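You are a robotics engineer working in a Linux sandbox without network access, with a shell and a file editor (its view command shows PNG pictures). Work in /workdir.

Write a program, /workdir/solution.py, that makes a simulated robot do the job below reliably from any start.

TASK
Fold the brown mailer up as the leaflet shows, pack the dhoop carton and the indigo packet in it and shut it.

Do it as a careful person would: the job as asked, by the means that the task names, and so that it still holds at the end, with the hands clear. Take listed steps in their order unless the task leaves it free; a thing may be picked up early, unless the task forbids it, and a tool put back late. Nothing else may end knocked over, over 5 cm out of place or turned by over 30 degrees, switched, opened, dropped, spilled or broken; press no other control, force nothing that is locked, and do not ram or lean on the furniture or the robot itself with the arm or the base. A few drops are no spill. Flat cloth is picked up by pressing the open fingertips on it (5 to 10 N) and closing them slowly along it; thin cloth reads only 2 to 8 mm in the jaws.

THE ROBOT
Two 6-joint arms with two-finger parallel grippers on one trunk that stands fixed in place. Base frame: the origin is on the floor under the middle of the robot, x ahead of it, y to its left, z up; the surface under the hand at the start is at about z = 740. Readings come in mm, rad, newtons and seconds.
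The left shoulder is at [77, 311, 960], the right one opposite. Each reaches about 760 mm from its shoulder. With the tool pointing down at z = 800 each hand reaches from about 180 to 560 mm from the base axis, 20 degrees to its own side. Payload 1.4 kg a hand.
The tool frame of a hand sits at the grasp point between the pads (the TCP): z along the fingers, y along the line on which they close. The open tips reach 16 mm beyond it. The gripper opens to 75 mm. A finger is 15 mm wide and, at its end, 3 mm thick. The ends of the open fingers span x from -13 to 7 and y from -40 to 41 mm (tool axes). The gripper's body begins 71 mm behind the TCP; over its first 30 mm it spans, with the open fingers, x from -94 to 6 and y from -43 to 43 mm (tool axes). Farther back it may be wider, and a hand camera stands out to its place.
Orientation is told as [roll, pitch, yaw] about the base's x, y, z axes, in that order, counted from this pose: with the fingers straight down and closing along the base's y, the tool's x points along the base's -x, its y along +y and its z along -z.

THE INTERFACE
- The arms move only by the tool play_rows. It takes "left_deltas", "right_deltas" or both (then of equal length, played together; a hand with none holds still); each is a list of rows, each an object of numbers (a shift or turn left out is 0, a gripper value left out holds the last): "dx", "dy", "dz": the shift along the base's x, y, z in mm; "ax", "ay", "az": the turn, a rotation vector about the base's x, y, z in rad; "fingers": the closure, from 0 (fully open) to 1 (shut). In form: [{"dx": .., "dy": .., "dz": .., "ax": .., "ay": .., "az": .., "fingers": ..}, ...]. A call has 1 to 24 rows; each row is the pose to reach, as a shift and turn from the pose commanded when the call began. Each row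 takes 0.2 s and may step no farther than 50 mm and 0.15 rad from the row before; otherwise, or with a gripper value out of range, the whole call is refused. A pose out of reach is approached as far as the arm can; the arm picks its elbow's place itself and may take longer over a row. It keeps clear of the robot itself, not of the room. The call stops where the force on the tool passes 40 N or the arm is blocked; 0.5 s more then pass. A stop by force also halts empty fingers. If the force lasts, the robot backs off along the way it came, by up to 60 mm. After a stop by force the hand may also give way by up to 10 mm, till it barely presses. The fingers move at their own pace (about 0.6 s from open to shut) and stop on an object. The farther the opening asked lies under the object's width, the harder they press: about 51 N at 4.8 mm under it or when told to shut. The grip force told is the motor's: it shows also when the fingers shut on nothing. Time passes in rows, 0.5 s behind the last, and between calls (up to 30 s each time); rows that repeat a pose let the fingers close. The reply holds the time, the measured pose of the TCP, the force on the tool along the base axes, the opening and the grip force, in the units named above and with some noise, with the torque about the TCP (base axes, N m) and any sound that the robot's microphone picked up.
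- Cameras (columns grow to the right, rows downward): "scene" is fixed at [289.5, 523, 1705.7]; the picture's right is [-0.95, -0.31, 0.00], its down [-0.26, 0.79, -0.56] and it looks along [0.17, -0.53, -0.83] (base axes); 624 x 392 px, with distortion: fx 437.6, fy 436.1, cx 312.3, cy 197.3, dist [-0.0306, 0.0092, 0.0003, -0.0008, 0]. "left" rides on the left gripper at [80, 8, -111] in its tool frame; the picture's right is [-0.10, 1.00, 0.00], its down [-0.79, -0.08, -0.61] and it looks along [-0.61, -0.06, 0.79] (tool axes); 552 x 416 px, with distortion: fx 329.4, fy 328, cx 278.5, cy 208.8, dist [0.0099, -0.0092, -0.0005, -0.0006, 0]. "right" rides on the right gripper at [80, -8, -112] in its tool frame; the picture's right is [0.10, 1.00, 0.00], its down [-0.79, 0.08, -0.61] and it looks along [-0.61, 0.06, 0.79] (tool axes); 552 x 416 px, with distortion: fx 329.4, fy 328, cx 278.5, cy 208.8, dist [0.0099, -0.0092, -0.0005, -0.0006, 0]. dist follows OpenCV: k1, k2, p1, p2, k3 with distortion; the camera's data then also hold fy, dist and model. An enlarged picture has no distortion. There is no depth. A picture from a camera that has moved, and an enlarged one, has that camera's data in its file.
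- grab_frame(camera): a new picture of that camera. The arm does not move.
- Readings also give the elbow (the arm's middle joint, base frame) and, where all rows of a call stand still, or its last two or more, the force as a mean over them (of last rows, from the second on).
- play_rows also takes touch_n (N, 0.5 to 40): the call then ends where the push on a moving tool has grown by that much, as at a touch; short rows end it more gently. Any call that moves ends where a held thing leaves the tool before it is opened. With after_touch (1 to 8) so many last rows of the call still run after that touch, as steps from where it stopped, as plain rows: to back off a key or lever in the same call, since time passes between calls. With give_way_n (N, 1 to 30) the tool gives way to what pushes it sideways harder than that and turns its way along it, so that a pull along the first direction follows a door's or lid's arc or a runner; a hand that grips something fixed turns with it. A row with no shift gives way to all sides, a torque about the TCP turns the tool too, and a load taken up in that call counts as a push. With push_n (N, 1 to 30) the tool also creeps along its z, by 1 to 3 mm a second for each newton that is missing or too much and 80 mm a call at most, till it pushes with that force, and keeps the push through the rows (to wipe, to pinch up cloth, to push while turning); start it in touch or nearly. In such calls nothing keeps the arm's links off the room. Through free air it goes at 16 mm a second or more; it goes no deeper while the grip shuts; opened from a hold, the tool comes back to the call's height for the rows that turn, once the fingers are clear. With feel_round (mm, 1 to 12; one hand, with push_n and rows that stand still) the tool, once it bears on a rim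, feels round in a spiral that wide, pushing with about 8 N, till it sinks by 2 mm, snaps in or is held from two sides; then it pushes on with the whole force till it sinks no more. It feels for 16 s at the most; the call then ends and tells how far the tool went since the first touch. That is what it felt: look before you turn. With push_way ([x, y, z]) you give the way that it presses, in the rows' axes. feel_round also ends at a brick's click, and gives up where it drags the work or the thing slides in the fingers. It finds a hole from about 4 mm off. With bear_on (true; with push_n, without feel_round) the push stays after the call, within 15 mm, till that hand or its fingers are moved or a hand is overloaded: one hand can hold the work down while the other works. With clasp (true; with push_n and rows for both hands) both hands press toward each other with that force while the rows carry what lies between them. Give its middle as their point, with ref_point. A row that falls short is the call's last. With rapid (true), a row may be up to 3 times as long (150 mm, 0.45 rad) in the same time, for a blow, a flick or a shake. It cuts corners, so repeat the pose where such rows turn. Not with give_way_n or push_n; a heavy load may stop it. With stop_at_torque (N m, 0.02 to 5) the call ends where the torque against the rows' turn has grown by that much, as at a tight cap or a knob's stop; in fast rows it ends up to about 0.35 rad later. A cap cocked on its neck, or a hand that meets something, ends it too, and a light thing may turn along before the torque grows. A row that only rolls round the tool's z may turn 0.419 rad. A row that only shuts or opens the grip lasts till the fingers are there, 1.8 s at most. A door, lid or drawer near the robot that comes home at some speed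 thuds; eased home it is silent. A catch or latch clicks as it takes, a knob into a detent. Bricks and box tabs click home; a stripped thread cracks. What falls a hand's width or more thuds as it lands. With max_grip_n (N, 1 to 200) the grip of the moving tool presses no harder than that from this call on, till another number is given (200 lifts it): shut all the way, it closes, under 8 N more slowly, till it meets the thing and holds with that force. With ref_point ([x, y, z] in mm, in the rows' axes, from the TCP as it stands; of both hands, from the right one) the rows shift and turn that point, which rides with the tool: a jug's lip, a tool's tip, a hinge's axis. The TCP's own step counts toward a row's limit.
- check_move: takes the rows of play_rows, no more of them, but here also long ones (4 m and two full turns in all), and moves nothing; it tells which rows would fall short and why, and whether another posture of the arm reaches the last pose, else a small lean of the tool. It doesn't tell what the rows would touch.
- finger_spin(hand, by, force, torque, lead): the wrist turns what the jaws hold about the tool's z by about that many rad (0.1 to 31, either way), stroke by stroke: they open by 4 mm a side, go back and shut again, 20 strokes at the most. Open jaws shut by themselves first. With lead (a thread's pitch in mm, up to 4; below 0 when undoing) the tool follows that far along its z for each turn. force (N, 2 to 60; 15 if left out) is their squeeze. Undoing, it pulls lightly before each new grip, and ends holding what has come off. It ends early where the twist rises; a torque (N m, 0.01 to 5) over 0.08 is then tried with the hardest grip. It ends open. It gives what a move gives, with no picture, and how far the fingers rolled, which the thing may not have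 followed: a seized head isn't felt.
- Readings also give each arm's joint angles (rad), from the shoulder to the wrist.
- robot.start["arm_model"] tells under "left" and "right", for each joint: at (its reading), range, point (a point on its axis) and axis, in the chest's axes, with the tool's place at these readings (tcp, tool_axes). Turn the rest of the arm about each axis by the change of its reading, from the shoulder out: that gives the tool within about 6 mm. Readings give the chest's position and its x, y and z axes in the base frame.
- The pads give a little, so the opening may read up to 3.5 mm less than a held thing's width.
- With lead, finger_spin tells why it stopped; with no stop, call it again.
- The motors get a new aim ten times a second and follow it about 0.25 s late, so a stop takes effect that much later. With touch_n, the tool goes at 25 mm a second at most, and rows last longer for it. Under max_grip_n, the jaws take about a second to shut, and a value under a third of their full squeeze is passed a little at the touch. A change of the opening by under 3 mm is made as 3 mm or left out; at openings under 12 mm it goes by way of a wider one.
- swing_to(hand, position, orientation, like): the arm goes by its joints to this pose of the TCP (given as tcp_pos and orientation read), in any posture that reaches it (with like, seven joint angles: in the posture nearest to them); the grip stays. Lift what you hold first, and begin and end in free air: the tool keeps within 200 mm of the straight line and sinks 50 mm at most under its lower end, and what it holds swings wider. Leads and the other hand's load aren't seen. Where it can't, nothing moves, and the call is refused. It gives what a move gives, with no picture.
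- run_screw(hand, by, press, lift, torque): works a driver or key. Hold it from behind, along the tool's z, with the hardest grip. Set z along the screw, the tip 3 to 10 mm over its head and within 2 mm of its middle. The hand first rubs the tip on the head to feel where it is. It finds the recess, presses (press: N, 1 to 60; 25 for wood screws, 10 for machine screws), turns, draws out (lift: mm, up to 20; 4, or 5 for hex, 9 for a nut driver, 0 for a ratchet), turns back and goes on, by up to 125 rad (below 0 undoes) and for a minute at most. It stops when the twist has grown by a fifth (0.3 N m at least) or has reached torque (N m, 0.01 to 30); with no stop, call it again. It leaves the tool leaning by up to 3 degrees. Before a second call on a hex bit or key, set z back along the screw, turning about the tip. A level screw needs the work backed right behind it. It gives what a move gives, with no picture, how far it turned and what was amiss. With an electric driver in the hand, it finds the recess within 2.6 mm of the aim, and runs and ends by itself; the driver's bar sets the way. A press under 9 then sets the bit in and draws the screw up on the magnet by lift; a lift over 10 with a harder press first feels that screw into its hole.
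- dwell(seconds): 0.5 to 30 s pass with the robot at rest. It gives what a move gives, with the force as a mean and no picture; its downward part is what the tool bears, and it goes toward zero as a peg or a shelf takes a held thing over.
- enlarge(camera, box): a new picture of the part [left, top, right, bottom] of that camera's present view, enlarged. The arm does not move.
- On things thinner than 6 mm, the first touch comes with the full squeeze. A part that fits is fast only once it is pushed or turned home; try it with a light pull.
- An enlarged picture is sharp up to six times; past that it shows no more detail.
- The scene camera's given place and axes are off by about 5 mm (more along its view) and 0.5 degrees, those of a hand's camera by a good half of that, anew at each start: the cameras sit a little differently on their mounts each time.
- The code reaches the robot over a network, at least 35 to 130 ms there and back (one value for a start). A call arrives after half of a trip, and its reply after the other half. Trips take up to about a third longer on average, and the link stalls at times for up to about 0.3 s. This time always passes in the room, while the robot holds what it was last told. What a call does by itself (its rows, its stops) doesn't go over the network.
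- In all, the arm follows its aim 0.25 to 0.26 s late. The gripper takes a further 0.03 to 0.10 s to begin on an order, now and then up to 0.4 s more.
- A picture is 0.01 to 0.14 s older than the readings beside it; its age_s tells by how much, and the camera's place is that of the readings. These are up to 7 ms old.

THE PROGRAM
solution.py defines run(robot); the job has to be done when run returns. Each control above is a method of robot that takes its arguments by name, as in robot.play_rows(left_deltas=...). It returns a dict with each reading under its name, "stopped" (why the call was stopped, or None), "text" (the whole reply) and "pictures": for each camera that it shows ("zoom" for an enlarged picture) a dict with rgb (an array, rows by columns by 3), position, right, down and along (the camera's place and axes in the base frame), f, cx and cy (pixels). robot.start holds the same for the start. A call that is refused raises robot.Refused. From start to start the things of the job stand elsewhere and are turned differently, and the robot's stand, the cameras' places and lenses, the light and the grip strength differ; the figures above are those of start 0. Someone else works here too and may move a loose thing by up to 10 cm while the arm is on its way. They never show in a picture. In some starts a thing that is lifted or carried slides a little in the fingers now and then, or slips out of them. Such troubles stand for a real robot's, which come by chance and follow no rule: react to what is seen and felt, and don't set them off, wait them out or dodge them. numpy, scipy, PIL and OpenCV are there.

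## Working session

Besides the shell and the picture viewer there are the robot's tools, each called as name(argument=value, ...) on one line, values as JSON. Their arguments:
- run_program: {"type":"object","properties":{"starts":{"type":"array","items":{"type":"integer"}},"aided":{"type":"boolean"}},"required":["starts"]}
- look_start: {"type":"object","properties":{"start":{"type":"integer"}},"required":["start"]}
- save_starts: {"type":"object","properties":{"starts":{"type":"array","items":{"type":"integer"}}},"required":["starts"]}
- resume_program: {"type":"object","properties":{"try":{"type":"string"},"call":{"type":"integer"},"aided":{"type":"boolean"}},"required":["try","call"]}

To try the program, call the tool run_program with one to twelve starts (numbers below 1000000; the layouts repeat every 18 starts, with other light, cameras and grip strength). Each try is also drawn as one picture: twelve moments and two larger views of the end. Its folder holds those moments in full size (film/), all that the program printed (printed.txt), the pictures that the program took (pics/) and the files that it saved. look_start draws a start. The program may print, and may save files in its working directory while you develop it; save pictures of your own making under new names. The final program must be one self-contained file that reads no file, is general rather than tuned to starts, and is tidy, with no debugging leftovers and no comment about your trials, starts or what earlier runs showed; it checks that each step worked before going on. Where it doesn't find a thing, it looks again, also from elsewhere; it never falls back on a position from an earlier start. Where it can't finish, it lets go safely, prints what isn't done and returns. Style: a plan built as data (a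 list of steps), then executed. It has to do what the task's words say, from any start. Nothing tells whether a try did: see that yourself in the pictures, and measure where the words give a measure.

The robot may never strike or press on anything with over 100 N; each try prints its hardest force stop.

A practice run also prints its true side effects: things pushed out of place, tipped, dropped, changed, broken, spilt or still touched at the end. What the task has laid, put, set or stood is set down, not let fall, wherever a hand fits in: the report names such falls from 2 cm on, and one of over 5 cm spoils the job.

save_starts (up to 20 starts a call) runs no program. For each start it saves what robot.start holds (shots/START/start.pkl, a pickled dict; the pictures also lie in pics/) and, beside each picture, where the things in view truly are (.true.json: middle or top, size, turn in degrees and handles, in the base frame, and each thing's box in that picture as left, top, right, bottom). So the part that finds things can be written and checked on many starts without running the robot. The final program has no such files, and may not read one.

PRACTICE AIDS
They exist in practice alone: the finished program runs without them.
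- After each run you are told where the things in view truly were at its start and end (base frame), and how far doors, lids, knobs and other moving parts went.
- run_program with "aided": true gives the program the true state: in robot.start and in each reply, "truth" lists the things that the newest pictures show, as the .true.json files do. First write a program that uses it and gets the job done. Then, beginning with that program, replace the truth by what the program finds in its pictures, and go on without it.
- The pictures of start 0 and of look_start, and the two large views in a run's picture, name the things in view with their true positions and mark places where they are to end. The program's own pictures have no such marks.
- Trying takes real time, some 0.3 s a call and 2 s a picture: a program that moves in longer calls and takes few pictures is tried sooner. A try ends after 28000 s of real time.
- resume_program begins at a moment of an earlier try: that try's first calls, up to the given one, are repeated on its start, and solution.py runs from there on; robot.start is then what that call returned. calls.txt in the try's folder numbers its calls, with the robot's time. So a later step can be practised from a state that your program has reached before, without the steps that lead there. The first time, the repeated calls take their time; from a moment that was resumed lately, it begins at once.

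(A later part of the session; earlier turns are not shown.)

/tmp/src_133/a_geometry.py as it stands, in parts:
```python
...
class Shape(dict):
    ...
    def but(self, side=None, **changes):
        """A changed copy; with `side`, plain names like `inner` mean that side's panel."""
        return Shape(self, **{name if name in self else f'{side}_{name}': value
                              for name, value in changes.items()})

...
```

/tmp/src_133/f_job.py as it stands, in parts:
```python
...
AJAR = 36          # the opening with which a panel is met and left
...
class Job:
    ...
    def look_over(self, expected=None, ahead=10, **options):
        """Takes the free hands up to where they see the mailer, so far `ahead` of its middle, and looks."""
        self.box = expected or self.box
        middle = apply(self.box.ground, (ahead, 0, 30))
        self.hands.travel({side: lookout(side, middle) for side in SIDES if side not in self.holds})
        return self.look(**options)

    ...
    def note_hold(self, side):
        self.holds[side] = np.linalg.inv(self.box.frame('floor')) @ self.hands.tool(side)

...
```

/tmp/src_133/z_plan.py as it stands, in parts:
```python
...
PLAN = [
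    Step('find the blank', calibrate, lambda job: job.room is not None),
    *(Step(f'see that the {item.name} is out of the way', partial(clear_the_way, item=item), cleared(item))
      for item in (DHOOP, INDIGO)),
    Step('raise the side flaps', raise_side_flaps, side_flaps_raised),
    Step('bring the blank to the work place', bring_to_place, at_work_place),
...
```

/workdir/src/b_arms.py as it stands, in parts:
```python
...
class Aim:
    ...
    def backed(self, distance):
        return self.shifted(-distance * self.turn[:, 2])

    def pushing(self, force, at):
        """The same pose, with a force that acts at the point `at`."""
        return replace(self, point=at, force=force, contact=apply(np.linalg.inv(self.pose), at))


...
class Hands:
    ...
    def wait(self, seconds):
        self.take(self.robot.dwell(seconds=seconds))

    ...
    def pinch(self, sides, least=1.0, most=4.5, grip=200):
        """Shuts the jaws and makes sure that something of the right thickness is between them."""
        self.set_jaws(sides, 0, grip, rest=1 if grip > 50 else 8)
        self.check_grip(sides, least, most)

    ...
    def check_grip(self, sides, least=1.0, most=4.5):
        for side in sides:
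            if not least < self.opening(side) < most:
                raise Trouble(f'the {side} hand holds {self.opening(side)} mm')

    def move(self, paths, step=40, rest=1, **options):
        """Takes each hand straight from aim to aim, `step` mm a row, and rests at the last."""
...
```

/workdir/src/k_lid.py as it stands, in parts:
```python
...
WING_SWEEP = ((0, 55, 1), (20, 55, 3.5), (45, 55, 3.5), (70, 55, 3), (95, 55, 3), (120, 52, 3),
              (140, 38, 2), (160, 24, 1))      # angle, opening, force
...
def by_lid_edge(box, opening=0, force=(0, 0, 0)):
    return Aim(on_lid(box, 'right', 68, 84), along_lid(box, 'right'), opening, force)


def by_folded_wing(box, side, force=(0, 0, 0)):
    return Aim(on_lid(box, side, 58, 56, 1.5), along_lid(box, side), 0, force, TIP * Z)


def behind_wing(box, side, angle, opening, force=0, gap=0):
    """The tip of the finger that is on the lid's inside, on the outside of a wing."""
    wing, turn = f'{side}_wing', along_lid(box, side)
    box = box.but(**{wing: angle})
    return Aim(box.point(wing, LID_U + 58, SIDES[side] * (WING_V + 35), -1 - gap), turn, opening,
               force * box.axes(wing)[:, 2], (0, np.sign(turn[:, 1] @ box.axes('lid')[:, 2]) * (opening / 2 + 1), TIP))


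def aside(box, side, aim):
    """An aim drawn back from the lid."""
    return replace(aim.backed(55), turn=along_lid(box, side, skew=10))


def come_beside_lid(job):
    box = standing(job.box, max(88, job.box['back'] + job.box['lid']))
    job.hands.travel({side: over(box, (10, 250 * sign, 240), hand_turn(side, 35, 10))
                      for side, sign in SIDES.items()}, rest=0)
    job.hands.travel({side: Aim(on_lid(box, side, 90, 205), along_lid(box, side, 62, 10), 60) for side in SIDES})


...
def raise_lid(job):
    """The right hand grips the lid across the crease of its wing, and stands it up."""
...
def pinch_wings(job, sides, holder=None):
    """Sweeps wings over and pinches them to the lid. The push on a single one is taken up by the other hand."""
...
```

```bash
cd /workdir && cat src/f_job.py; cat dev/wrap.py; cat b rl2 rl; ls runs | tail -30
```

```text
# ---------------------------------------------------------------------------------------------------
# What the steps share
# ---------------------------------------------------------------------------------------------------

CAMERA_DOUBT = (1, 1, 1, 0.004, 0.004, 0.004)
AJAR = 36          # the opening with which a panel is met and left
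FLAP_REST, FLAP_HELD = 34, 66


def over(box, point, turn, opening=None, force=(0, 0, 0), contact=(0, 0, 0)):
    """An aim that is given in the mailer's level frame."""
    axes = box.ground[:3, :3]
    return Aim(apply(box.ground, point), axes @ turn, opening, axes @ force, contact)


def by_faces(box, panel, spot, along, across, opening=0, down=0):
    """The aim that has a panel between the pads. The spot and the directions are those on the flat blank."""
    return Aim(box.point(panel, *spot), box.axes(panel) @ pointing((*along, 0), (*across, 0)), opening, -down * Z)


def by_side_flap(box, side, angle, opening=0, down=0, tilt=5):
    """The aim that has a side's inner wall between the pads, folded by `angle` from the outer wall."""
    sign = SIDES[side]
    return by_faces(box.but(side, top=0, inner=angle), f'{side}_inner', (0, sign * (INNER_V + 42)),
                    (sin(tilt), -sign * cos(tilt)), (-1, 0), opening, down)


def way_to_flap(box, side, tilt):
    """Five aims: steep open jaws come in along a side flap, then shut as they lift it."""
    angle, flap = box[f'{side}_top'] + box[f'{side}_inner'], f'{side}_inner'
    meeting = replace(by_side_flap(box, side, 58, AJAR + 2, tilt=tilt),
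                      point=by_side_flap(box, side, max(36, angle + 3)).point)
    outside = meeting.point + 50 * SIDES[side] * box.axes(flap)[:, 1]
    return [replace(meeting, point=outside + 25 * box.axes('floor')[:, 2]), replace(meeting, point=outside), meeting,
            by_side_flap(box, side, 58, tilt=tilt), by_side_flap(box, side, FLAP_HELD, down=2, tilt=tilt)]


class Eyes:
    """Turns the hand cameras' pictures into views."""

    def __init__(self, robot, hands):
        self.robot, self.hands = robot, hands
        self.told = {side: np.linalg.inv(arm.tool) @ camera_pose(robot.start['pictures'][side])
                     for side, arm in hands.arms.items()}
        self.mounts = dict(self.told)

    def view(self, side):
        picture = self.robot.grab_frame(camera=side)['pictures'][side]
        arm = self.hands.arms[side]
        posture = arm.posture_read(camera_pose(picture) @ np.linalg.inv(self.told[side]), self.hands.joints(side))
        view = View(picture, arm.forward(posture) @ self.mounts[side],
                    self.hands.parts(side)[:-3] + self.hands.parts(OTHER[side]))
        view.joints = posture - arm.offsets
        return view


class Job:
    """What is known about the things, and the acts that several steps use."""

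    def __init__(self, robot):
        self.hands = Hands(robot)
        self.eyes = Eyes(robot, self.hands)
        self.mishaps = Trouble, robot.Refused, ValueError      # the last from a fit that breaks down
        self.box = Shape.flat(x=400)
        self.room = None     # the least and the greatest x of the blank as found: so much of the table is free
        self.lane = None     # the y at which the mailer is folded
        self.holds = {}      # for each hand that holds the mailer, its pose in the frame of the floor
        self.latched = set()
        self.items = {}      # where each item was seen last
        self.cleared = set()     # the items that were seen to be out of the way
        self.load = None     # the item that is being carried, with the hand and the grasp
        self.packed = []
        self.attempt = 0     # how often the present step has been tried before

    def look(self, expected=None, sides=SIDES, others=(), **doubts):
        """Fits the mailer to new pictures from where the hands are. `others` are further shapes that it may have."""
        expected = expected or self.box
        views = [self.eyes.view(side) for side in sides]
        doubts = dict(x=10, y=10, yaw=4) | {name: 8 for name in CREASES if expected[name]} | doubts
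        fits = [self.fit(views, shape, shape, doubts) for shape in (expected, *others)]
        if all(fit.quality < 0.6 for fit in fits):
            doubts |= dict(x=100, y=100, yaw=30)
            fits.append(self.fit(views, scan_table(views, expected, 120), expected, doubts))
        fit = max(fits, key=lambda each: each.quality)
        if fit.quality < 0.4:
            raise Trouble('the mailer is not to be made out')
        self.box = fit.shape
        return fit

    @staticmethod
    def fit(views, start, expected, doubts):
        shape, _ = search_shape(views, start, expected, doubts, (16, 8, 4, 2))
        return fit_edges([copy(view) for view in views], shape, expected, doubts, CAMERA_DOUBT)

    def look_over(self, expected=None, ahead=10, **options):
        """Takes the free hands up to where they see the mailer, so far `ahead` of its middle, and looks."""
        self.box = expected or self.box
        middle = apply(self.box.ground, (ahead, 0, 30))
        self.hands.travel({side: lookout(side, middle) for side in SIDES if side not in self.holds})
        return self.look(**options)

    def held(self, box, side, down=0):
        """The aim of a holding hand that has the mailer's floor where `box` has it."""
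        tool = box.frame('floor') @ self.holds[side]
        return Aim(tool[:3, 3], tool[:3, :3], 0, -down * Z)

    def note_hold(self, side):
        self.holds[side] = np.linalg.inv(self.box.frame('floor')) @ self.hands.tool(side)

    def hold_flaps(self, sides, tilt=None):
        """Grips side flaps by their faces, which holds the whole mailer."""
        box, ways = self.box, {}
        for side in [side for side in sides if side not in self.holds]:
            tilts = [tilt] if tilt else (5, -10, 20, -20, 30, -30, 40)
            way = partial(way_to_flap, box, side)
            ways[side] = way(self.hands.arms[side].easiest(tilts, way))
        if not ways:
            return
        self.hands.travel({side: way[0] for side, way in ways.items()})
        self.hands.move({side: way[1:3] for side, way in ways.items()}, step=16)
        self.hands.move({side: way[3:] for side, way in ways.items()}, step=8, rest=3)
        self.hands.check_grip(ways)
        for side, way in ways.items():
            self.holds[side] = np.linalg.inv(box.frame('floor')) @ way[-1].pose
            self.box = self.box.but(side, top=0, inner=FLAP_HELD)

    def let_flaps_go(self, sides):
        ways = {}
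        for side in [side for side in sides if side in self.holds]:
            tilt = np.degrees(np.arcsin(self.holds.pop(side)[0, 2]))
            self.box = self.box.but(side, inner=FLAP_REST)
            ways[side] = way_to_flap(self.box, side, tilt)[::-1]
        if ways:
            self.hands.move({side: way[2:3] for side, way in ways.items()}, step=8)
            self.hands.move({side: way[3:] for side, way in ways.items()}, step=25, rest=0)

    def carry(self, shapes, down=0, step=40):
        """Takes the mailer through the given places with the hands that hold it."""
        openings = {side: self.hands.opening(side) for side in self.holds}
        self.hands.move({side: [self.held(box, side, down) for box in shapes] for side in self.holds}, step)
        for side, opening in openings.items():
            self.hands.check_grip([side], opening / 2, opening + 3)
        self.box = shapes[-1]


# ======================= development wrapper =======================
import sys as _sys, types as _types, pickle as _pickle, io as _io, os as _os, time as _time, traceback as _tb, base64 as _b64, zlib as _zlib
_m=_types.ModuleType('sol'); _m.__dict__.update(globals()); _sys.modules['sol']=_m
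for _c in list(globals().values()):
    if isinstance(_c,type) and _c.__module__==Trouble.__module__ and _c is not Trouble: _c.__module__='sol'
_NAME={'front':'front wall','back':'back wall','lid':'lid','flap':'tuck flap'}; _SH={'front':'F','back':'B','lid':'L','flap':'T'}
for _s in SIDES:
    for _k,_n,_h in(('front_ear','front ear','fe'),('back_ear','back ear','be'),('wing','lid wing','w'),('outer','outer wall','o'),('top','wall top','t'),('inner','inner wall','i')):
        _NAME[f'{_s}_{_k}']=f'{_s} {_n}'; _SH[f'{_s}_{_k}']=_s[0]+_h
def _log(*a):
    open('log.txt','a').write(' '.join(str(np.round(x,1).tolist()) if isinstance(x,(np.ndarray,float,np.floating)) else str(x) for x in a)+'\n')
def _where():
    f=[x for x in _tb.extract_stack() if x.filename==_tb.extract_stack()[-1].filename and not x.name.startswith(('_','<')) and x.name not in('g','play','move','travel','run','carry_out','look','look_over','set_jaws')]
    return '/'.join(x.name for x in f[-2:])
def print(*a): _log('!!',*a)
_REPLAY=_pickle.loads(_zlib.decompress(_b64.b64decode(REPLAY))) if REPLAY else []
def _record(r,kind,value):
    if not r.dry: _pickle.dump((r.calls,kind,value),open('events.pkl','ab'))
def _replayed(r,kind):
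    r.calls,k,value=_REPLAY.pop(0); assert k==kind,(r.calls,k,kind); _record(r,k,value)
    if not _REPLAY: _log('-- live after call',r.calls)
    return value
class _Proxy:
    def __init__(s,r): s.r=r; s.start=r.start; s.Refused=r.Refused; s.calls=0; s.fresh={}; s.shape=None; s.dry=type(r).__name__=='Fake'
    def __getattr__(s,k):
        f=getattr(s.r,k)
        def g(**kw):
            if _REPLAY: return _replayed(s,k)
            s.calls+=1; r=f(**kw)
            if k!='grab_frame': _record(s,k,{a:b for a,b in r.items() if a not in('pictures','truth','arm_model')})
            if k=='grab_frame':
                for t in r.get('truth',[]): s.fresh[t['name'].replace('brown mailer ','').strip('{}')]=t
            else:
                s.fresh={}
                extra=[l for l in r['text'].split('\n') if not l.startswith(('clock','left_','right_','chest','left joints','right joints','stops so far'))]
                if extra and k!='dwell': _log('  >>',s.calls,_where(),' | '.join(extra)[:260])
            return r
        return g
def _true_shape(T,guess):
    H={n:T[k] for n,k in _NAME.items() if k in T}
    if not H: return None
    g=Shape(guess,**{n:t['now'] for n,t in H.items()}); free=PLACE+[n for n in CREASES if n not in H]; free.remove('pitch')
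    def make(x): return g.but(pitch=x[0],**dict(zip(free,x[1:])))
    def err(x):
        s=make(x); e=[(x[1:][5:]-[g[n] for n in free[5:]])*.02,[x[3]*.1]]
        for n,t in H.items():
            p=PANELS[n]; ax=s.axes(n)@(p.outward[1],-p.outward[0],0); o=np.array(p.outline); u=(o[0,0]+o[-1,0])/2 if p.crease[0]==0 else p.crease[0]
            d=s.point(n,u,p.crease[1])-t['pivot']; a=np.array(t['axis']); a=a*np.sign(a@ax)
            if 'ear' in n or 'wing' in n: d=d-ax*(d@ax)
            e+=[d,(ax-a)*100]
        return np.concatenate(e)
    return make(least_squares(err,[g['pitch']+.01]+[g[n] for n in free]).x),set(H)
def _text(s,seen=None,ref=None):
    t='%.0f,%.0f,%.0f y%.1f p%.0f r%.0f '%tuple(s[n] for n in PLACE)
    return t+' '.join('%s=%.0f'%(_SH[n],s[n])+('(%+.0f)'%(ref[n]-s[n]) if ref and abs(ref[n]-s[n])>2.5 else '') for n in CREASES if (abs(s[n])>1.5 or ref and abs(ref[n])>2.5) and (seen is None or n in seen))
def _truth(job,guess):
    r=job.hands.robot; t=_true_shape(r.fresh,Shape(r.shape or guess,**{n:guess[n] for n in PLACE}))
    if t: r.shape=t[0]
    return t
def _spy(job,tag=''):
    r=job.hands.robot
    if r.dry or _REPLAY or not OPT.get('spy'): return
    r.grab_frame(camera='scene'); t=_truth(job,job.box)
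    if t:
        s=t[0]; tabs=[f'{h[0]}tab v%.1f z%.1f o%.1f t%.1f'%(*np.abs(apply(np.linalg.inv(s.frame('floor'))@s.frame(h+'_inner'),(0,SIDES[h]*(INNER_V+65.8),1.5))[1:]),s[h+'_outer'],s[h+'_top']) for h in SIDES if s[h+'_inner']+s[h+'_top']>140 and h not in job.latched]
        _log('   spy',tag,*(['F%.1f B%.1f z%.0f r%.0f'%(s['front'],s['back'],s['z'],s['roll'])]+tabs if tabs and OPT.get('tabs') else [_text(*t)]))
_views=[]; _view0=Eyes.view
def _view(s,side):
    if _REPLAY: return None
    v=_view0(s,side); _views.append((s.robot.calls,side,v.camera.copy(),[p.astype('f4') for p in s.hands.parts(side)[:-3]+s.hands.parts(OTHER[side])])); return v
_look0=Job.look
def _look(job,*a,**k):
    r=job.hands.robot
    if _REPLAY:
        box,fit=_replayed(r,'look'); job.box=Shape(box)
        if isinstance(fit,str): raise Trouble(fit)
        return fit
    try: fit=_look1(job,*a,**k)
    except Trouble as e: _record(r,'look',(dict(job.box),str(e))); raise
    _record(r,'look',(dict(job.box),fit and _types.SimpleNamespace(quality=fit.quality,seen=fit.seen))); return fit
def _look1(job,expected=None,*a,**k):
    r=job.hands.robot; expected=expected or job.box; _views.clear(); t0=_time.time(); fit=bad=None
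    try: fit=_look0(job,expected,*a,**k)
    except Trouble as e: bad=e
    t=_truth(job,job.box); q='q%.2f n%d'%(fit.quality,fit.seen.sum()) if fit else 'FAILED'
    if t: d=np.linalg.inv(t[0].ground)@job.box.ground; _log(' look',r.calls,_where(),q,'err[%.1f %.1f %.1f]'%(d[0,3],d[1,3],job.box['yaw']-t[0]['yaw']),_text(*t,job.box))
    else: _log(' look',r.calls,_where(),q,'est',_text(job.box))
    _pickle.dump(dict(views=list(_views),expected=dict(expected),doubts={a:b for a,b in k.items() if a!='others'},where=_where(),got=dict(job.box),truth=t and dict(t[0]),seen=t and t[1],things=r.fresh,holds=list(job.holds)),open('look%04d.pkl'%r.calls,'wb'))
    if t and OPT.get('truth') and (bad or OPT['truth']>1 or np.hypot(*d[:2,3])>12): _log('  (truth used)'); job.box=Shape(job.box,**{n:t[0][n] for n in['x','y','yaw',*t[1]]}); return fit
    if bad: raise bad
    return fit
_find0=find_in_view
def find_in_view(view,item,near):
    if _REPLAY: return _replayed(_RB[0],'item')
    P=_find0(view,item,near); r=_RB[0]; _record(r,'item',P); t=r.fresh.get(item.name); s='none'
    if P is not None: s='%.0f,%.0f y%.0f'%(*P[:2,3],np.degrees(np.arctan2(P[1,0],P[0,0])))
    if t: s+=' true %s y%s t%s'%(t['centre'],t.get('yaw'),t.get('tilt'))
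    _log(' item',r.calls,_where(),item.name[:5],s); _pickle.dump(dict(view=_views[-1],item=item.name,got=P,truth=t),open('item%04d.pkl'%r.calls,'wb')); return P
_RB=[]; _share0=share_inside
def share_inside(view,item,box):
    r=_RB[0]
    if _REPLAY: return _replayed(r,'share')
    x=1 if r.dry else _share0(view,item,box); _record(r,'share',x); t=r.fresh.get(item.name); _log(' inside',r.calls,item.name[:5],'%.2f'%x,t and 'true %s y%s t%s'%(apply(np.linalg.inv(box.ground),t['centre']).round(),t.get('yaw'),t.get('tilt'))); return x
_play0=Hands.play
def _play(s,stations,*a,**k):
    _play0(s,stations,*a,**k)
    if OPT.get('spy',0)>1 and OPT.get('in','') in _where(): _spy(s.robot.job)
    if OPT.get('moves') and not s.robot.dry and not _REPLAY and OPT.get('in','') in _where(): _log('    mv',s.robot.calls,_where(),*[x for h in stations for x in(h[0],apply(np.linalg.inv(s.robot.job.box.ground)@s.tool(h),(0,0,TIP)).round().astype(int),'e',(s.read_pose(h)-s.commanded[h])[:3,3].round().astype(int),'F',np.round(s.readings[h+'_ft_force']).astype(int),'w%.1f g%.0f'%(s.opening(h),s.readings[h+'_grip_force']))])
_wait0=Hands.wait
def _wait(s,sec): _wait0(s,sec); _spy(s.robot.job,'wait')
Eyes.view,Job.look,Hands.play,Hands.wait=_view,_look,_play,_wait
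_solve0=solve_calibration; Arm.base=np.eye(4)
def solve_calibration(*a):
    r=_solve0(*a); _log(' cal',len(r[3]),r[3],{h:np.degrees(o.offsets).round(1).tolist() for h,o in r[0].items()},_text(r[2])); return r
Item.__hash__=lambda s:hash(s.name); Item.__eq__=lambda a,b:a.name==b.name
class _Pk(_pickle.Pickler):
    def persistent_id(s,o): return 'robot' if isinstance(o,_Proxy) else None
_marks={}; _carry0=carry_out; _Job0=Job; _run0=run
class _Stop(BaseException): pass
def carry_out(job,step):
    r=job.hands.robot; r.job=job
    if STATE and not _marks and (OPT.get('at') or STATE['name']) not in step.name: return True
    f=_io.BytesIO(); job.hands.readings={k:v for k,v in job.hands.readings.items() if k not in('pictures','truth','arm_model')}; mh=job.__dict__.pop('mishaps'); _Pk(f).dump((job,r.shape)); job.mishaps=mh
    _marks[step.name]=dict(name=step.name,calls=r.calls,job=f.getvalue()); _pickle.dump(_marks,open('state.pkl','wb'))
    if OPT.get('stop') and OPT['stop'] in step.name: raise _Stop
    _log('==',step.name,'call',r.calls,'t=%.0f'%job.hands.readings['clock'],'real %.0f'%(_time.time()-_T0))
    if r.dry: r.r.step=step.name; r.r.job=job
    return _carry0(job,step)
def Job(robot):
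    if not STATE: return _Job0(robot)
    u=_pickle.Unpickler(_io.BytesIO(STATE['job'])); u.persistent_load=lambda p:robot; job,robot.shape=u.load(); robot.calls=STATE['calls']
    job.__dict__={'cleared':set(),'items':{},'packed':[],'load':None,**job.__dict__,'mishaps':(Trouble,robot.Refused)}
    _it={i.name:i for i in(DHOOP,INDIGO)}; job.items={_it[k.name]:v for k,v in job.items.items()}; job.packed=[_it[k.name] for k in job.packed]
    if robot.dry: robot.r.place(job)
    return job
def run(robot):
    global _T0; _T0=_time.time()
    _RB[:]=[_Proxy(robot)]
    try: _run0(_RB[0])
    except _Stop: _log('stopped')
    except Exception as e: _log('CRASH',repr(e),' < '.join('%s:%d'%(x.name,x.lineno) for x in _tb.extract_tb(e.__traceback__)[::-1][:5])); _sys.stdout.write('CRASH')
    _log('end real %.0f'%(_time.time()-_T0))
#!/usr/bin/env python3
"""./b [final] [runs/0xx:step words[@call]] [key=value ...] [+dev/x.py]  builds solution.py"""
import sys,glob,pickle,os,zlib,base64
os.chdir('/workdir'); src=''.join(open(f).read() for f in sorted(glob.glob('src/[a-z]_*.py'))).rstrip()+'\n'; opt={}; state=replay=None; extra=''
for a in sys.argv[1:]:
    if a[0]=='+': extra+=open(a[1:]).read()
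    elif '=' in a: k,v=a.split('=',1); opt[k]=int(v) if v.isdigit() else v
    elif ':' in a:
        a,_,at=a.partition('@'); d,n=a.split(':'); d=glob.glob(d+'*')[0]; state=[m for k,m in pickle.load(open(d+'/state.pkl','rb')).items() if n in k][0]; call=state['calls']
        if at:
            ev=[]; f=open(d+'/events.pkl','rb')
            while f.peek(1): ev.append(pickle.load(f))
            ev=[e for e in ev if call<e[0]<=int(at)]; call=ev[-1][0]; replay=base64.b64encode(zlib.compress(pickle.dumps(ev))).decode()
        print('resume',d,call,state['name'])
if 'final' not in sys.argv: src+=f'OPT={opt!r}\nSTATE={state!r}\nREPLAY={replay!r}\n'+open('dev/wrap.py').read()+extra
open('solution.py','w').write(src)
#!/bin/bash
d=$(ls -d /workdir/runs/*|tail -1); { grep -q "live after" $d/log.txt && sed -n '/live after/,$p' $d/log.txt || cat $d/log.txt; } | sed -E 's/ (l|r)(t|i|o|fe|be)=[^ ]*//g; s/ F=[^ ]*//; s/ mv ([0-9]+) [a-z_\/]* / mv \1 /; s/ r \[.*//' | awk '/^ *spy/{if(p)print p; p=$0; next} /^ *mv/{print p, $0; p=""; next} {if(p)print p; p=""; print}' | sed 's/  */ /g' | cut -c1-${1:-170}
#!/bin/bash
d=$(ls -d /workdir/runs/*|tail -1); sed -n '/live after/,$p' $d/log.txt | sed -E 's/^ *mv ([0-9]+) [a-z_\/]* /\nmv \1 /; s/ r?l?[fb]e=[^ ]*//g; s/ L=[^ ]*//; s/ e \[[^]]*\]//; s/spy [-0-9,]* y[-0-9.]* p-?0 r-?0//' | tr -d '\n' | sed 's/mv /\n/g; s/  */ /g' | cut -c1-${1:-150}; echo
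132_start156
132_start157
132_start158
132_start159
132_start160
132_start161
133_start200
133_start201
133_start202
133_start203
133_start204
133_start205
133_start206
133_start207
133_start208
133_start209
133_start210
133_start211
134_start212
134_start213
134_start214
134_start215
134_start216
134_start217
134_start230
134_start231
134_start232
134_start233
134_start234
134_start235
```

View /workdir/start0/pics/000_scene.png

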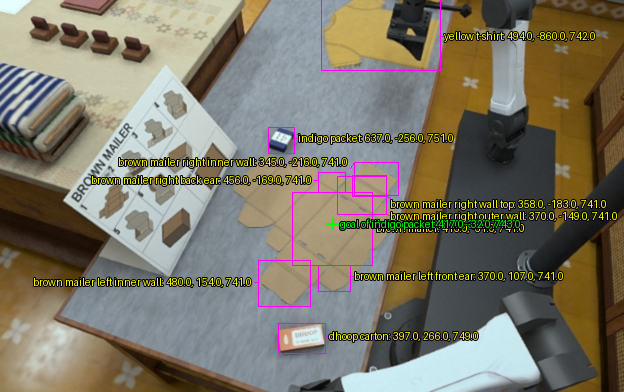

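```bash
cd /workdir && ls runs/134_start212 | head -20; ls runs/134_start212/film; sed -n '/== fold the wings/,$p' runs/132_start151/log.txt | cut -c1-260; ls *.png dev/*.png /tmp/*.png 2>/dev/null | head -30
```

```text
calls.txt
film
film.png
pics
printed.txt
solution.py
00_0s.png
01_26s.png
02_65s.png
03_88s.png
04_114s.png
05_178s.png
06_232s.png
07_328s.png
08_418s.png
09_519s.png
10_713s.png
11_768s.png
== fold the wings call 341 t=664 real 1209
 look 344 fold_wings q0.89 n693 err[2.6 -0.8 0.0] 389,-16,-0 y4.2 p0 r-0 L=-39 lfe=90(-4) lbe=90 lo=90 lt=89 li=91 rfe=90(+6) ro=90 rt=89 ri=90
== shut the lid call 359 t=710 real 1307
 look 362 shut_lid/lower_lid q0.80 n257 err[3.1 3.1 0.1] 442,-7,1 y2.5 p-0 r-1 F=90(+7) B=90 L=37 lfe=90(-4) lbe=90 lw=172 lo=90(+3) lt=89(-4) li=91 rw=103 rt=89(+4)
 look 387 lower_lid/tuck_flap_in q0.87 n208 err[1.8 -1.1 0.1] 452,-1,-0 y6.5 p0 r-0 F=90 B=91 L=68(-3) T=104 lfe=90(-4) lbe=90 lw=172 lo=90 lt=89(-3) li=91 rw=103(-7) rt=89(+3)
 look 403 shut_lid q0.80 n503 err[2.5 -1.5 -0.2] 450,-2,-0 y5.8 p0 r-0 F=89 L=91 lfe=90(-4) lbe=90 lw=103(-3) lo=90 lt=89(-3) li=91 rfe=90(+10) rbe=90 rw=103(-3) ro=90 rt=89 ri=90(+3)
end real 1437
/tmp/a.png
/tmp/a1.png
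/tmp/b.png
/tmp/c00.png
/tmp/c01.png
/tmp/c02.png
/tmp/c03.png
/tmp/c04.png
/tmp/c05.png
/tmp/c06.png
/tmp/c07.png
/tmp/c08.png
/tmp/c09.png
/tmp/c10.png
/tmp/c11.png
/tmp/c12.png
/tmp/c13.png
/tmp/c14.png
/tmp/c15.png
/tmp/c16.png
/tmp/c17.png
/tmp/c18.png
/tmp/c19.png
/tmp/c20.png
/tmp/c21.png
/tmp/c22.png
/tmp/c23.png
/tmp/c24.png
/tmp/c25.png
/tmp/c26.png
```

```bash
cd /workdir && grep -n "SETTING_TIME" src/*.py | head; cat > dev/x2.py <<'EOF'

def fold_wings(job):
    hands = job.hands
    job.look_over()
    come_beside_lid(job)
    raise_lid(job)
    box, side = job.box, 'left'
    holder = by_lid_edge(job.box, force=-0.5 * Z)
    before = behind_wing(box, side, 0, 55, gap=-22)
    hands.move({side: [aside(box, side, before), before]})
    sweep = [behind_wing(box, side, a, 55, -f, -6) for a, f in ((0, 1), (-20, 3.5), (-40, 3), (-55, 3))]
    hands.move({side: sweep, 'right': [holder.pushing(holder.force - 0.6 * aim.force, aim.point) for aim in sweep]}, step=9)
    hands.wait(4)
    eased = behind_wing(box, side, -20, 55, 0, -12)
    hands.move({side: [eased, eased.backed(45)], 'right': [holder] * 2}, step=15)
    job.box = box.but(left_wing=-30)
    behind = behind_wing(box, side, -35, 55, gap=15)
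    hands.move({side: [behind.backed(45), behind]})
    sweep = [behind_wing(box, side, *each) for each in ((-35, 55, 1), (-10, 55, 3.5)) + WING_SWEEP[1:]]
    hands.move({side: sweep, 'right': [holder.pushing(holder.force - 0.6 * aim.force, aim.point) for aim in sweep]}, step=9)
    hands.move({side: [by_folded_wing(box, side)]}, rest=4)
    hands.check_grip([side], 3.2, 10)
    job.box = box.but(left_wing=172)
    hands.move({'right': [by_lid_edge(job.box, AJAR)]}, rest=2)
    hands.move({'right': [aside(job.box, 'right', by_lid_edge(job.box, AJAR).backed(35))]})
    pinch_wings(job, ['right'], by_folded_wing(job.box, 'left', 0 * Z))
    leaving = [behind_wing(job.box, 'right', *each) for each in ((150, 40), (125, 55), (100, 60), (90, 60, 0, 20))]
    hands.move({'right': leaving + [aside(job.box, 'right', leaving[-1])]}, step=15)
    job.box = job.box.but(right_wing=93)
    job.note_hold('left')
PLAN[-2].act = fold_wings
EOF
./b "runs/132_start151:fold the wings" spy=2 moves=1 in=fold_wings +dev/x2.py
```

```text
src/h_walls.py:5:SETTING_TIME = 13    # seconds for which a crease is held
src/h_walls.py:122:    hands.wait(SETTING_TIME)
src/h_walls.py:175:    hands.wait(SETTING_TIME - 3)
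src/h_walls.py:209:    hands.wait(SETTING_TIME)
src/k_lid.py:109:    hands.wait(SETTING_TIME)
resume runs/132_start151 341 fold the wings
```

resume_program(try="runs/132_start151", call=341, aided=true)

```text
start 151: the program ran to its end; ended at 782 s after 87 calls; force stops 0; side effects: none; picture: runs/135_start151/film.png
truly, at the start (base frame, mm): brown mailer middle [373.0, -28.0, 741.0], turned -92.0 degrees; dhoop carton middle [501.0, 294.0, 749.0], turned 176.0 degrees; brown mailer inside top [377.0, -28.0, 743.0], turned -92.0 degrees; indigo packet middle [449.0, -332.0, 751.0], turned 78.0 degrees; brown mailer left front ear middle [289.0, 90.0, 741.0], turned to -0.0 degrees (shut 90.0, open 0.0); brown mailer left outer wall middle [377.0, 98.0, 741.0], turned to -0.0 degrees (shut 90.0, open 0.0); brown mailer left wall top middle [378.0, 134.0, 741.0], turned to 0.0 degrees (shut 90.0, open 0.0); brown mailer left inner wall middle [379.0, 169.0, 741.0], turned to 0.0 degrees (shut 90.0, open 0.0); brown mailer front wall middle [284.0, -25.0, 741.0], turned to 0.0 degrees (shut 90.0, open 0.0); brown mailer right front ear middle [281.0, -140.0, 741.0], turned to -0.0 degrees (shut 90.0, open 0.0); brown mailer left back ear middle [464.0, 84.0, 741.0], turned to 0.0 degrees (shut 90.0, open 0.0); brown mailer right outer wall middle [369.0, -154.0, 741.0], turned to -0.0 degrees (shut 90.0, open 0.0); brown mailer right wall top middle [368.0, -190.0, 741.0], turned to 0.0 degrees (shut 90.0, open 0.0); brown mailer right inner wall middle [366.0, -225.0, 741.0], turned to 0.0 degrees (shut 90.0, open 0.0); brown mailer back wall middle [462.0, -31.0, 741.0], turned to -0.0 degrees (shut 90.0, open 0.0); brown mailer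 right back ear middle [457.0, -146.0, 741.0], turned to 0.0 degrees (shut 90.0, open 0.0)
truly, at the end (base frame, mm): brown mailer middle [443.0, -5.0, 741.0], turned -86.0 degrees; brown mailer left wall top middle [436.0, 85.0, 807.0], turned to 88.5 degrees (shut 90.0, open 0.0); brown mailer right wall top middle [450.0, -95.0, 807.0], turned to 88.8 degrees (shut 90.0, open 0.0); brown mailer right lid wing middle [450.0, -85.0, 780.0], turned to 93.3 degrees (shut 90.0, open 0.0); brown mailer left lid wing middle [438.0, 72.0, 781.0], turned to 103.3 degrees (shut 90.0, open 0.0); brown mailer lid middle [443.0, -5.0, 804.0], turned to 91.2 degrees (shut 90.0, open 0.0); brown mailer right front ear middle [418.0, -97.0, 773.0], turned to 89.5 degrees (shut 90.0, open 0.0); brown mailer right inner wall middle [449.0, -91.0, 775.0], turned to 90.5 degrees (shut 90.0, open 0.0); brown mailer right outer wall middle [450.0, -98.0, 774.0], turned to 89.6 degrees (shut 90.0, open 0.0); brown mailer left outer wall middle [436.0, 88.0, 774.0], turned to 89.6 degrees (shut 90.0, open 0.0); brown mailer left inner wall middle [436.0, 81.0, 775.0], turned to 90.8 degrees (shut 90.0, open 0.0); brown mailer left front ear middle [404.0, 83.0, 773.0], turned to 89.5 degrees (shut 90.0, open 0.0); brown mailer front wall middle [386.0, -9.0, 774.0], turned to 89.2 degrees (shut 90.0, open 0.0); brown mailer tuck flap middle [389.0, -9.0, 773.0], turned to 88.4 degrees (shut 90.0, open 0.0); brown mailer back wall middle [498.0, -1.0, 774.0], turned to 91.2 degrees (shut 90.0, open 0.0); mailer leaflet middle [771.0, 61.0, 873.0], turned -92.0 degrees
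truly, parts that move: brown mailer left front ear turns from 90 (shut) to 0 (open) degrees: -0 at the start, -5.6 to 144.7 on the way, 89.5 at the end; brown mailer left outer wall turns from 90 (shut) to 0 (open) degrees: -0 at the start, -4.7 to 90.5 on the way, 89.6 at the end; brown mailer left wall top turns from 90 (shut) to 0 (open) degrees: 0 at the start, -0.4 to 94.8 on the way, 88.5 at the end; brown mailer left inner wall turns from 90 (shut) to 0 (open) degrees: 0 at the start, 0 to 108.1 on the way, 90.8 at the end; brown mailer front wall turns from 90 (shut) to 0 (open) degrees: 0 at the start, -1.1 to 138.7 on the way, 89.2 at the end; brown mailer right front ear turns from 90 (shut) to 0 (open) degrees: -0 at the start, -5.6 to 145.4 on the way, 89.5 at the end; brown mailer left back ear turns from 90 (shut) to 0 (open) degrees: 0 at the start, -14.1 to 144.6 on the way, 89.5 at the end; brown mailer right outer wall turns from 90 (shut) to 0 (open) degrees: -0 at the start, -4.7 to 90.4 on the way, 89.6 at the end
```

```bash
cd /workdir && ./rl2 190 | head -50
```

```text
== fold the wings call 341 t=664 real 0
 spy 389,-16,-0 y4.2 p0 r-0 L=-39 mv 343 l [-26, 92, 193] e [-1, 0, -2] F [1, 0, 0] w75.0 g0
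 look 345 fold_wings q0.88 n708 err[2.7 -0.7 0.0] 389,-16,-0 y4.2 p0 r-0 L=-39
 spy 389,-16,-0 y4.2 p-0 r-0 mv 347 l [13, 241, 227] e [0, 0, 0] F [6, 1, 2] w75.0 g0
 spy 389,-16,-0 y4.2 p-0 r-0 mv 349 l [64, 192, 152] e [1, 1, 3] F [0, 0, 0] w60.1 g0
 spy 389,-16,-0 y4.1 p-0 r-0 B=89 L=-39 mv 351
 spy 391,-16,0 y4.7 p-0 r-0 B=90 L=-25 mv 353
 spy 391,-16,-0 y4.1 p0 r-0 B=91 L=2 mv 355
 spy 391,-16,-0 y4.1 p0 r-0 L=2 mv 357 l [62, 119, 128] e [-1, 2, 3] F [-1, 1, 1] w54.9 g0
 spy 392,-14,0 y1.8 p-0 r-0 B=91 lw=-40 rw=-4 mv 359 l [109, 108, 131] e [-6, 7, -4] F [-2, 2, 0] w55.2 g1
 spy wait 392,-14,0 y1.8 p-0 r-0 B=91 lw=-40 rw=-4
 spy 393,-15,0 y2.7 p-0 r-0 B=91 L=2 lw=-20 rw=-3 mv 363 l [83, 163, 140] e [-1, 1, 1] F [1, -1, -1] w54.9 g0
 spy 393,-15,0 y2.7 p-0 r-0 B=91 L=2 lw=-20 rw=-3 mv 365 l [118, 101, 131] e [2, 0, 2] F [4, 2, 1] w54.9 g0
 spy 392,-16,0 y3.0 p-0 r-0 L=2 lw=152 mv 367 l [52, 54, 124] e [-6, 3, -3] F [1, 3, -2] w24.2 g0
 spy 391,-16,0 y4.7 p-0 r-0 L=2 lw=172 mv 369 l [51, 56, 124] e [0, 0, 0] F [-1, 0, 0] w5.6 g51
 spy 391,-17,0 y5.2 p0 r-0 L=2 lw=172 mv 371
 spy 391,-17,0 y5.3 p0 r0 B=91 L=2 lw=172 mv 373
 spy 392,-17,0 y5.7 p0 r-0 B=91 L=2 lw=172 mv 375
 spy 395,-16,0 y8.0 p-0 r-0 L=2 lw=172 rw=144 mv 377
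 spy 392,-14,0 y5.2 p0 r0 L=3 lw=172 rw=172 mv 379
 spy 391,-15,0 y5.7 p0 r-0 B=91 L=2 lw=172 rw=93 mv 381
== shut the lid call 381 t=710 real 108
 look 384 shut_lid/lower_lid q0.83 n273 err[2.2 3.4 -0.1] 443,-6,1 y2.8 p-0 r-1 B=90 L=37 T=0(+3) lw=172 rw=93
 look 412 lower_lid/tuck_flap_in q0.88 n241 err[2.1 0.3 -0.4] 444,-4,-0 y4.5 p0 r-0 B=91 L=69 T=104(-8) lw=172 rw=93(+3)
 look 428 shut_lid q0.85 n530 err[1.6 -1.1 -0.3] 443,-5,-0 y4.5 p0 r-0 B=91 L=91 T=88 lw=103(-3) rw=93(+11)
end real 232
```

```bash
cd /workdir
grep -n "def placed" -A22 src/*.py; grep -n "def way_between" -A10 src/*.py; grep -n "def lies_at" -A6 src/*.py; cat dev/dry2.py; cat dev/ed.py
```

```text
src/h_walls.py:8:def placed(job, x, **changes):
src/h_walls.py-9-    """The mailer square to the robot and as near to `x` as the free part of the table allows.
src/h_walls.py-10-    The leaflet's stand leans back, so raised panels may reach farther."""
src/h_walls.py-11-    box = job.box.but(x=0, y=job.lane, yaw=0, z=0, roll=0, pitch=0).but(**changes)
src/h_walls.py-12-    nearest = job.room[0] + 35 + FLOOR_U * np.interp(box['pitch'], (0, 25), (1, -1))
src/h_walls.py-13-    reach = ((box.outline() - TABLE * Z) @ (1, 0, -0.5)).max()
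src/h_walls.py-14-    return box.but(x=max(nearest, min(x, job.room[1] + 15 - reach)))
src/h_walls.py-15-
src/h_walls.py-16-
src/h_walls.py-17-def cramped(job):
src/h_walls.py-18-    """From 0 to 1: how near to the shelf the flat blank has to lie."""
src/h_walls.py-19-    return np.interp(placed(job, 340, back=0, lid=0)['x'], (290, 340), (1, 0))
src/h_walls.py-20-
src/h_walls.py-21-
src/h_walls.py-22-def hold_for_tipping(job, sides):
src/h_walls.py-23-    job.hold_flaps(sides, tilt=15 - 6 * cramped(job))
src/h_walls.py-24-
src/h_walls.py-25-
src/h_walls.py-26-def way_between(box, place):
src/h_walls.py-27-    return [box.but(**{name: box[name] + (place[name] - box[name]) * share for name in ('x', 'y', 'yaw')})
src/h_walls.py-28-            for share in np.linspace(0, 1, 5)]
src/h_walls.py-29-
src/h_walls.py-30-
src/h_walls.py:26:def way_between(box, place):
src/h_walls.py-27-    return [box.but(**{name: box[name] + (place[name] - box[name]) * share for name in ('x', 'y', 'yaw')})
src/h_walls.py-28-            for share in np.linspace(0, 1, 5)]
src/h_walls.py-29-
src/h_walls.py-30-
src/h_walls.py-31-def lies_at(box, place, within):
src/h_walls.py-32-    return np.hypot(box['x'] - place['x'], box['y'] - place['y']) < within and abs(box['yaw']) < within / 3
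src/h_walls.py-33-
src/h_walls.py-34-
src/h_walls.py-35-def keep_at(job, place, within=21):
src/h_walls.py-36-    """Takes the mailer to a place, if it has strayed from there, with the hands that hold it."""
src/h_walls.py:31:def lies_at(box, place, within):
src/h_walls.py-32-    return np.hypot(box['x'] - place['x'], box['y'] - place['y']) < within and abs(box['yaw']) < within / 3
src/h_walls.py-33-
src/h_walls.py-34-
src/h_walls.py-35-def keep_at(job, place, within=21):
src/h_walls.py-36-    """Takes the mailer to a place, if it has strayed from there, with the hands that hold it."""
src/h_walls.py-37-    if not lies_at(job.box, place, within):
"""dry run of solution.py (dev build) with a perfect robot: python3 dev/dry2.py 5 7 ..."""
import sys,os,json,pickle,numpy as np
sys.path.insert(0,'/workdir/dev'); import geo
np.set_printoptions(suppress=True,linewidth=200,precision=0)
def one(n,verbose):
    st=pickle.load(open(f'/workdir/shots/{n}/start.pkl','rb')); T={}
    for c in('scene','left','right'):
        for t in json.load(open(f'/workdir/shots/{n}/pics/000_{c}.true.json'))['things']: T[t['name']]=t
    g={'__name__':'solx'}; exec(compile(open('/workdir/solution.py').read(),'solution.py','exec'),g); G=type('G',(),{k:staticmethod(v) if callable(v) and not isinstance(v,type) else v for k,v in g.items() if not k.startswith('__')})
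    m=T['brown mailer']; blank=G.Shape.flat(x=m['centre'][0],y=m['centre'][1],yaw=m['yaw']+90); out={}; low=[]; ext=[-1e9]
    class Fake:
        Refused=ValueError; dry=True
        def __init__(s):
            s.start=st; s.r=dict(st,text='',stopped=None); s.A={h:G.Arm(h,st) for h in G.SIDES}; s.K={h:geo.Kin(st['arm_model'][h],geo.A(0,0,960.2)) for h in s.A}
            s.q={h:a.home for h,a in s.A.items()}; s.c={h:a.tool for h,a in s.A.items()}; s.step=''; s.job=None; s.w={h:75 for h in s.A}; s.free=False; s.n=0
        def place(s,job):
            s.r=dict(job.hands.readings,text=''); s.c=dict(job.hands.commanded); s.q={h:job.hands.joints(h) for h in s.A}; s.w={h:job.hands.opening(h) for h in s.A}
        def note(s,k,v,info=''):
            if 'hits' in k and '-h' not in sys.argv: return
            key=(s.step,g['_where']().split('/')[-1] if verbose else '',k)
            if key not in out or v<out[key][0]: out[key]=(v,info,s.n)
        def play_rows(s,**k):
            tr_={}; s.n+=1; H=[h for h in s.A if h+'_deltas' in k]; base=dict(s.c); s.r=dict(s.r,text='heard: click, click' if 'side wall' in s.step else ''); job=s.job
            for i in range(len(k[H[0]+'_deltas'])):
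                for h in H:
                    d=k[h+'_deltas'][i]; a=s.A[h]; P=G.nudged(base[h],np.array([d[x] for x in('dx','dy','dz','ax','ay','az')])); df=G.difference(P,s.c[h]); s.c[h]=P
                    assert np.linalg.norm(df[:3])<50 and np.linalg.norm(df[3:])<.15
                    q0=s.q[h]; s.q[h],e=a.inverse(P,s.q[h]); tr_.setdefault(h,[]).append(np.degrees(np.r_[s.q[h],abs(s.q[h]-q0).max()])); s.r[h+'_tcp_pos']=P[:3,3]; s.r[h+'_orientation']=geo.to_rpy(P[:3,:3]); s.r[h+'_joint angles']=np.insert(s.q[h],2,0)
                    if 'fingers' in d: s.w[h]=s.r[h+'_width']=75*(1-d['fingers'])
                    if e>1: s.note('IK '+h[0],-e)
                    mm=np.degrees(np.minimum(s.q[h]-a.low,a.high-s.q[h]))
                    if mm.min()<3: s.note('lim %sj%d'%(h[0],mm.argmin()+1),mm.min())
                    C=G.apply(a.forward(s.q[h]+a.offsets),geo.cl(s.w[h])[0]); far=job.room[1] if job.room else blank.outline()[:,0].max()
                    if (v:=(far+15+.68*(C[:,2]-740)-C[:,0])[C[:,2]<1010].min(initial=99))<10: s.note('leaflet '+h[0],v)
                    if job.room: low.append((s.step,C[C[:,2]<768]))
                    if s.free and '-h' in sys.argv:
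                        if (v:=C[:,2].min()-740)<28: s.note('low '+h[0],v)
                        box=job.box if job.room else blank
                        for nm,p in G.PANELS.items():
                            e_,z=geo.pdist(G.apply(np.linalg.inv(box.frame(nm)),C),p.outline)
                            if (v:=np.hypot(e_,z).min()-1.5)<20: s.note(f'{h[0]} hits {nm}',v)
                (a,ra,ga),(c,rc,gc)=[geo.spheres(s.K[h],s.q[h]) for h in s.K]; D=np.linalg.norm(a[:,None]-c[None],axis=2)-ra[:,None]-rc[None]
                if D.min()<15: i,j=np.unravel_index(D.argmin(),D.shape); s.note('arms',D.min(),f'{ga[i]}/{gc[j]}')
                for h,a,r in(('l',a,ra),('r',c,rc)):
                    d=np.stack([a[:,0]-164,np.maximum(a[:,2]-862,781-a[:,2])],1); v=(np.linalg.norm(np.maximum(d,0),axis=1)+np.minimum(d.max(1),0)-r).min()
                    if v<8: s.note('shelf '+h,v)
            if any(a[2:] in s.step for a in sys.argv if a.startswith('j=')): print(s.n,s.step[:9],*[f'{h[0]} j4 {t[:,3].min():.0f}..{t[:,3].max():.0f} j5 {t[:,4].min():.0f}..{t[:,4].max():.0f} j6 {t[:,5].min():.0f}..{t[:,5].max():.0f} d{t[:,6].max():.0f}' for h,t in((h,np.array(t)) for h,t in tr_.items())])
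            return s.r
        def dwell(s,**k): s.n+=1; return s.r
    f=Fake(); tr=G.Hands.travel
    def travel(s,*a,**k): f.free=True; tr(s,*a,**k); f.free=False
    def look(job,expected=None,*a,**k): job.box=expected or job.box
    G.Hands.travel=travel; G._Job0.look=look; G.Hands.check_grip=lambda *a,**k:None
    g['sight_blank']=lambda job,side,b:G.Sighting(side,0,0,blank,0); g['solve_calibration']=lambda arms,mounts,S:(arms,mounts,blank,np.zeros(len(S)))
    if os.path.exists('/workdir/dev/dryitems.py'): exec(open('/workdir/dev/dryitems.py').read(),dict(locals(),np=np))
    g['print']=lambda *a:out.update({(f.step,'',' '.join(map(str,a))[:90]):(0,'',0)})
    d=f'/tmp/dry{n}'; os.makedirs(d,exist_ok=True); os.chdir(d); open('log.txt','w'); g['run'](f)
    L=open('log.txt').read(); txt=f'--- {n}: {f.n} calls '+(L[L.index('CRASH'):].split('\n')[0] if 'CRASH' in L else ''); last=None
    for (step,wh,k),(v,info,c) in out.items():
        txt+=('' if step==last else '\n  '+step+':')+f' [{wh+" "*bool(wh)}{k} {v:.0f}{" "*bool(info)}{info}{f" @{c}"*verbose}]'; last=step
    pickle.dump((low,f.job.room,f.job.lane),open('low.pkl','wb'))
    return txt
if __name__=='__main__':
    from multiprocessing import Pool
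    N=[int(a) for a in sys.argv[1:] if a.isdigit()] or range(18)
    for t in Pool(2).starmap(one,[(n,'-v' in sys.argv) for n in N],1): print(t)
def sub(p,a,b):
    s=open(p).read(); assert a in s,(p,a); open(p,'w').write(s.replace(a,b))
def between(p,a,b,new):
    s=open(p).read(); i=s.index(a); j=s.index(b,i+1) if b else len(s); open(p,'w').write(s[:i]+new+s[j:])
```

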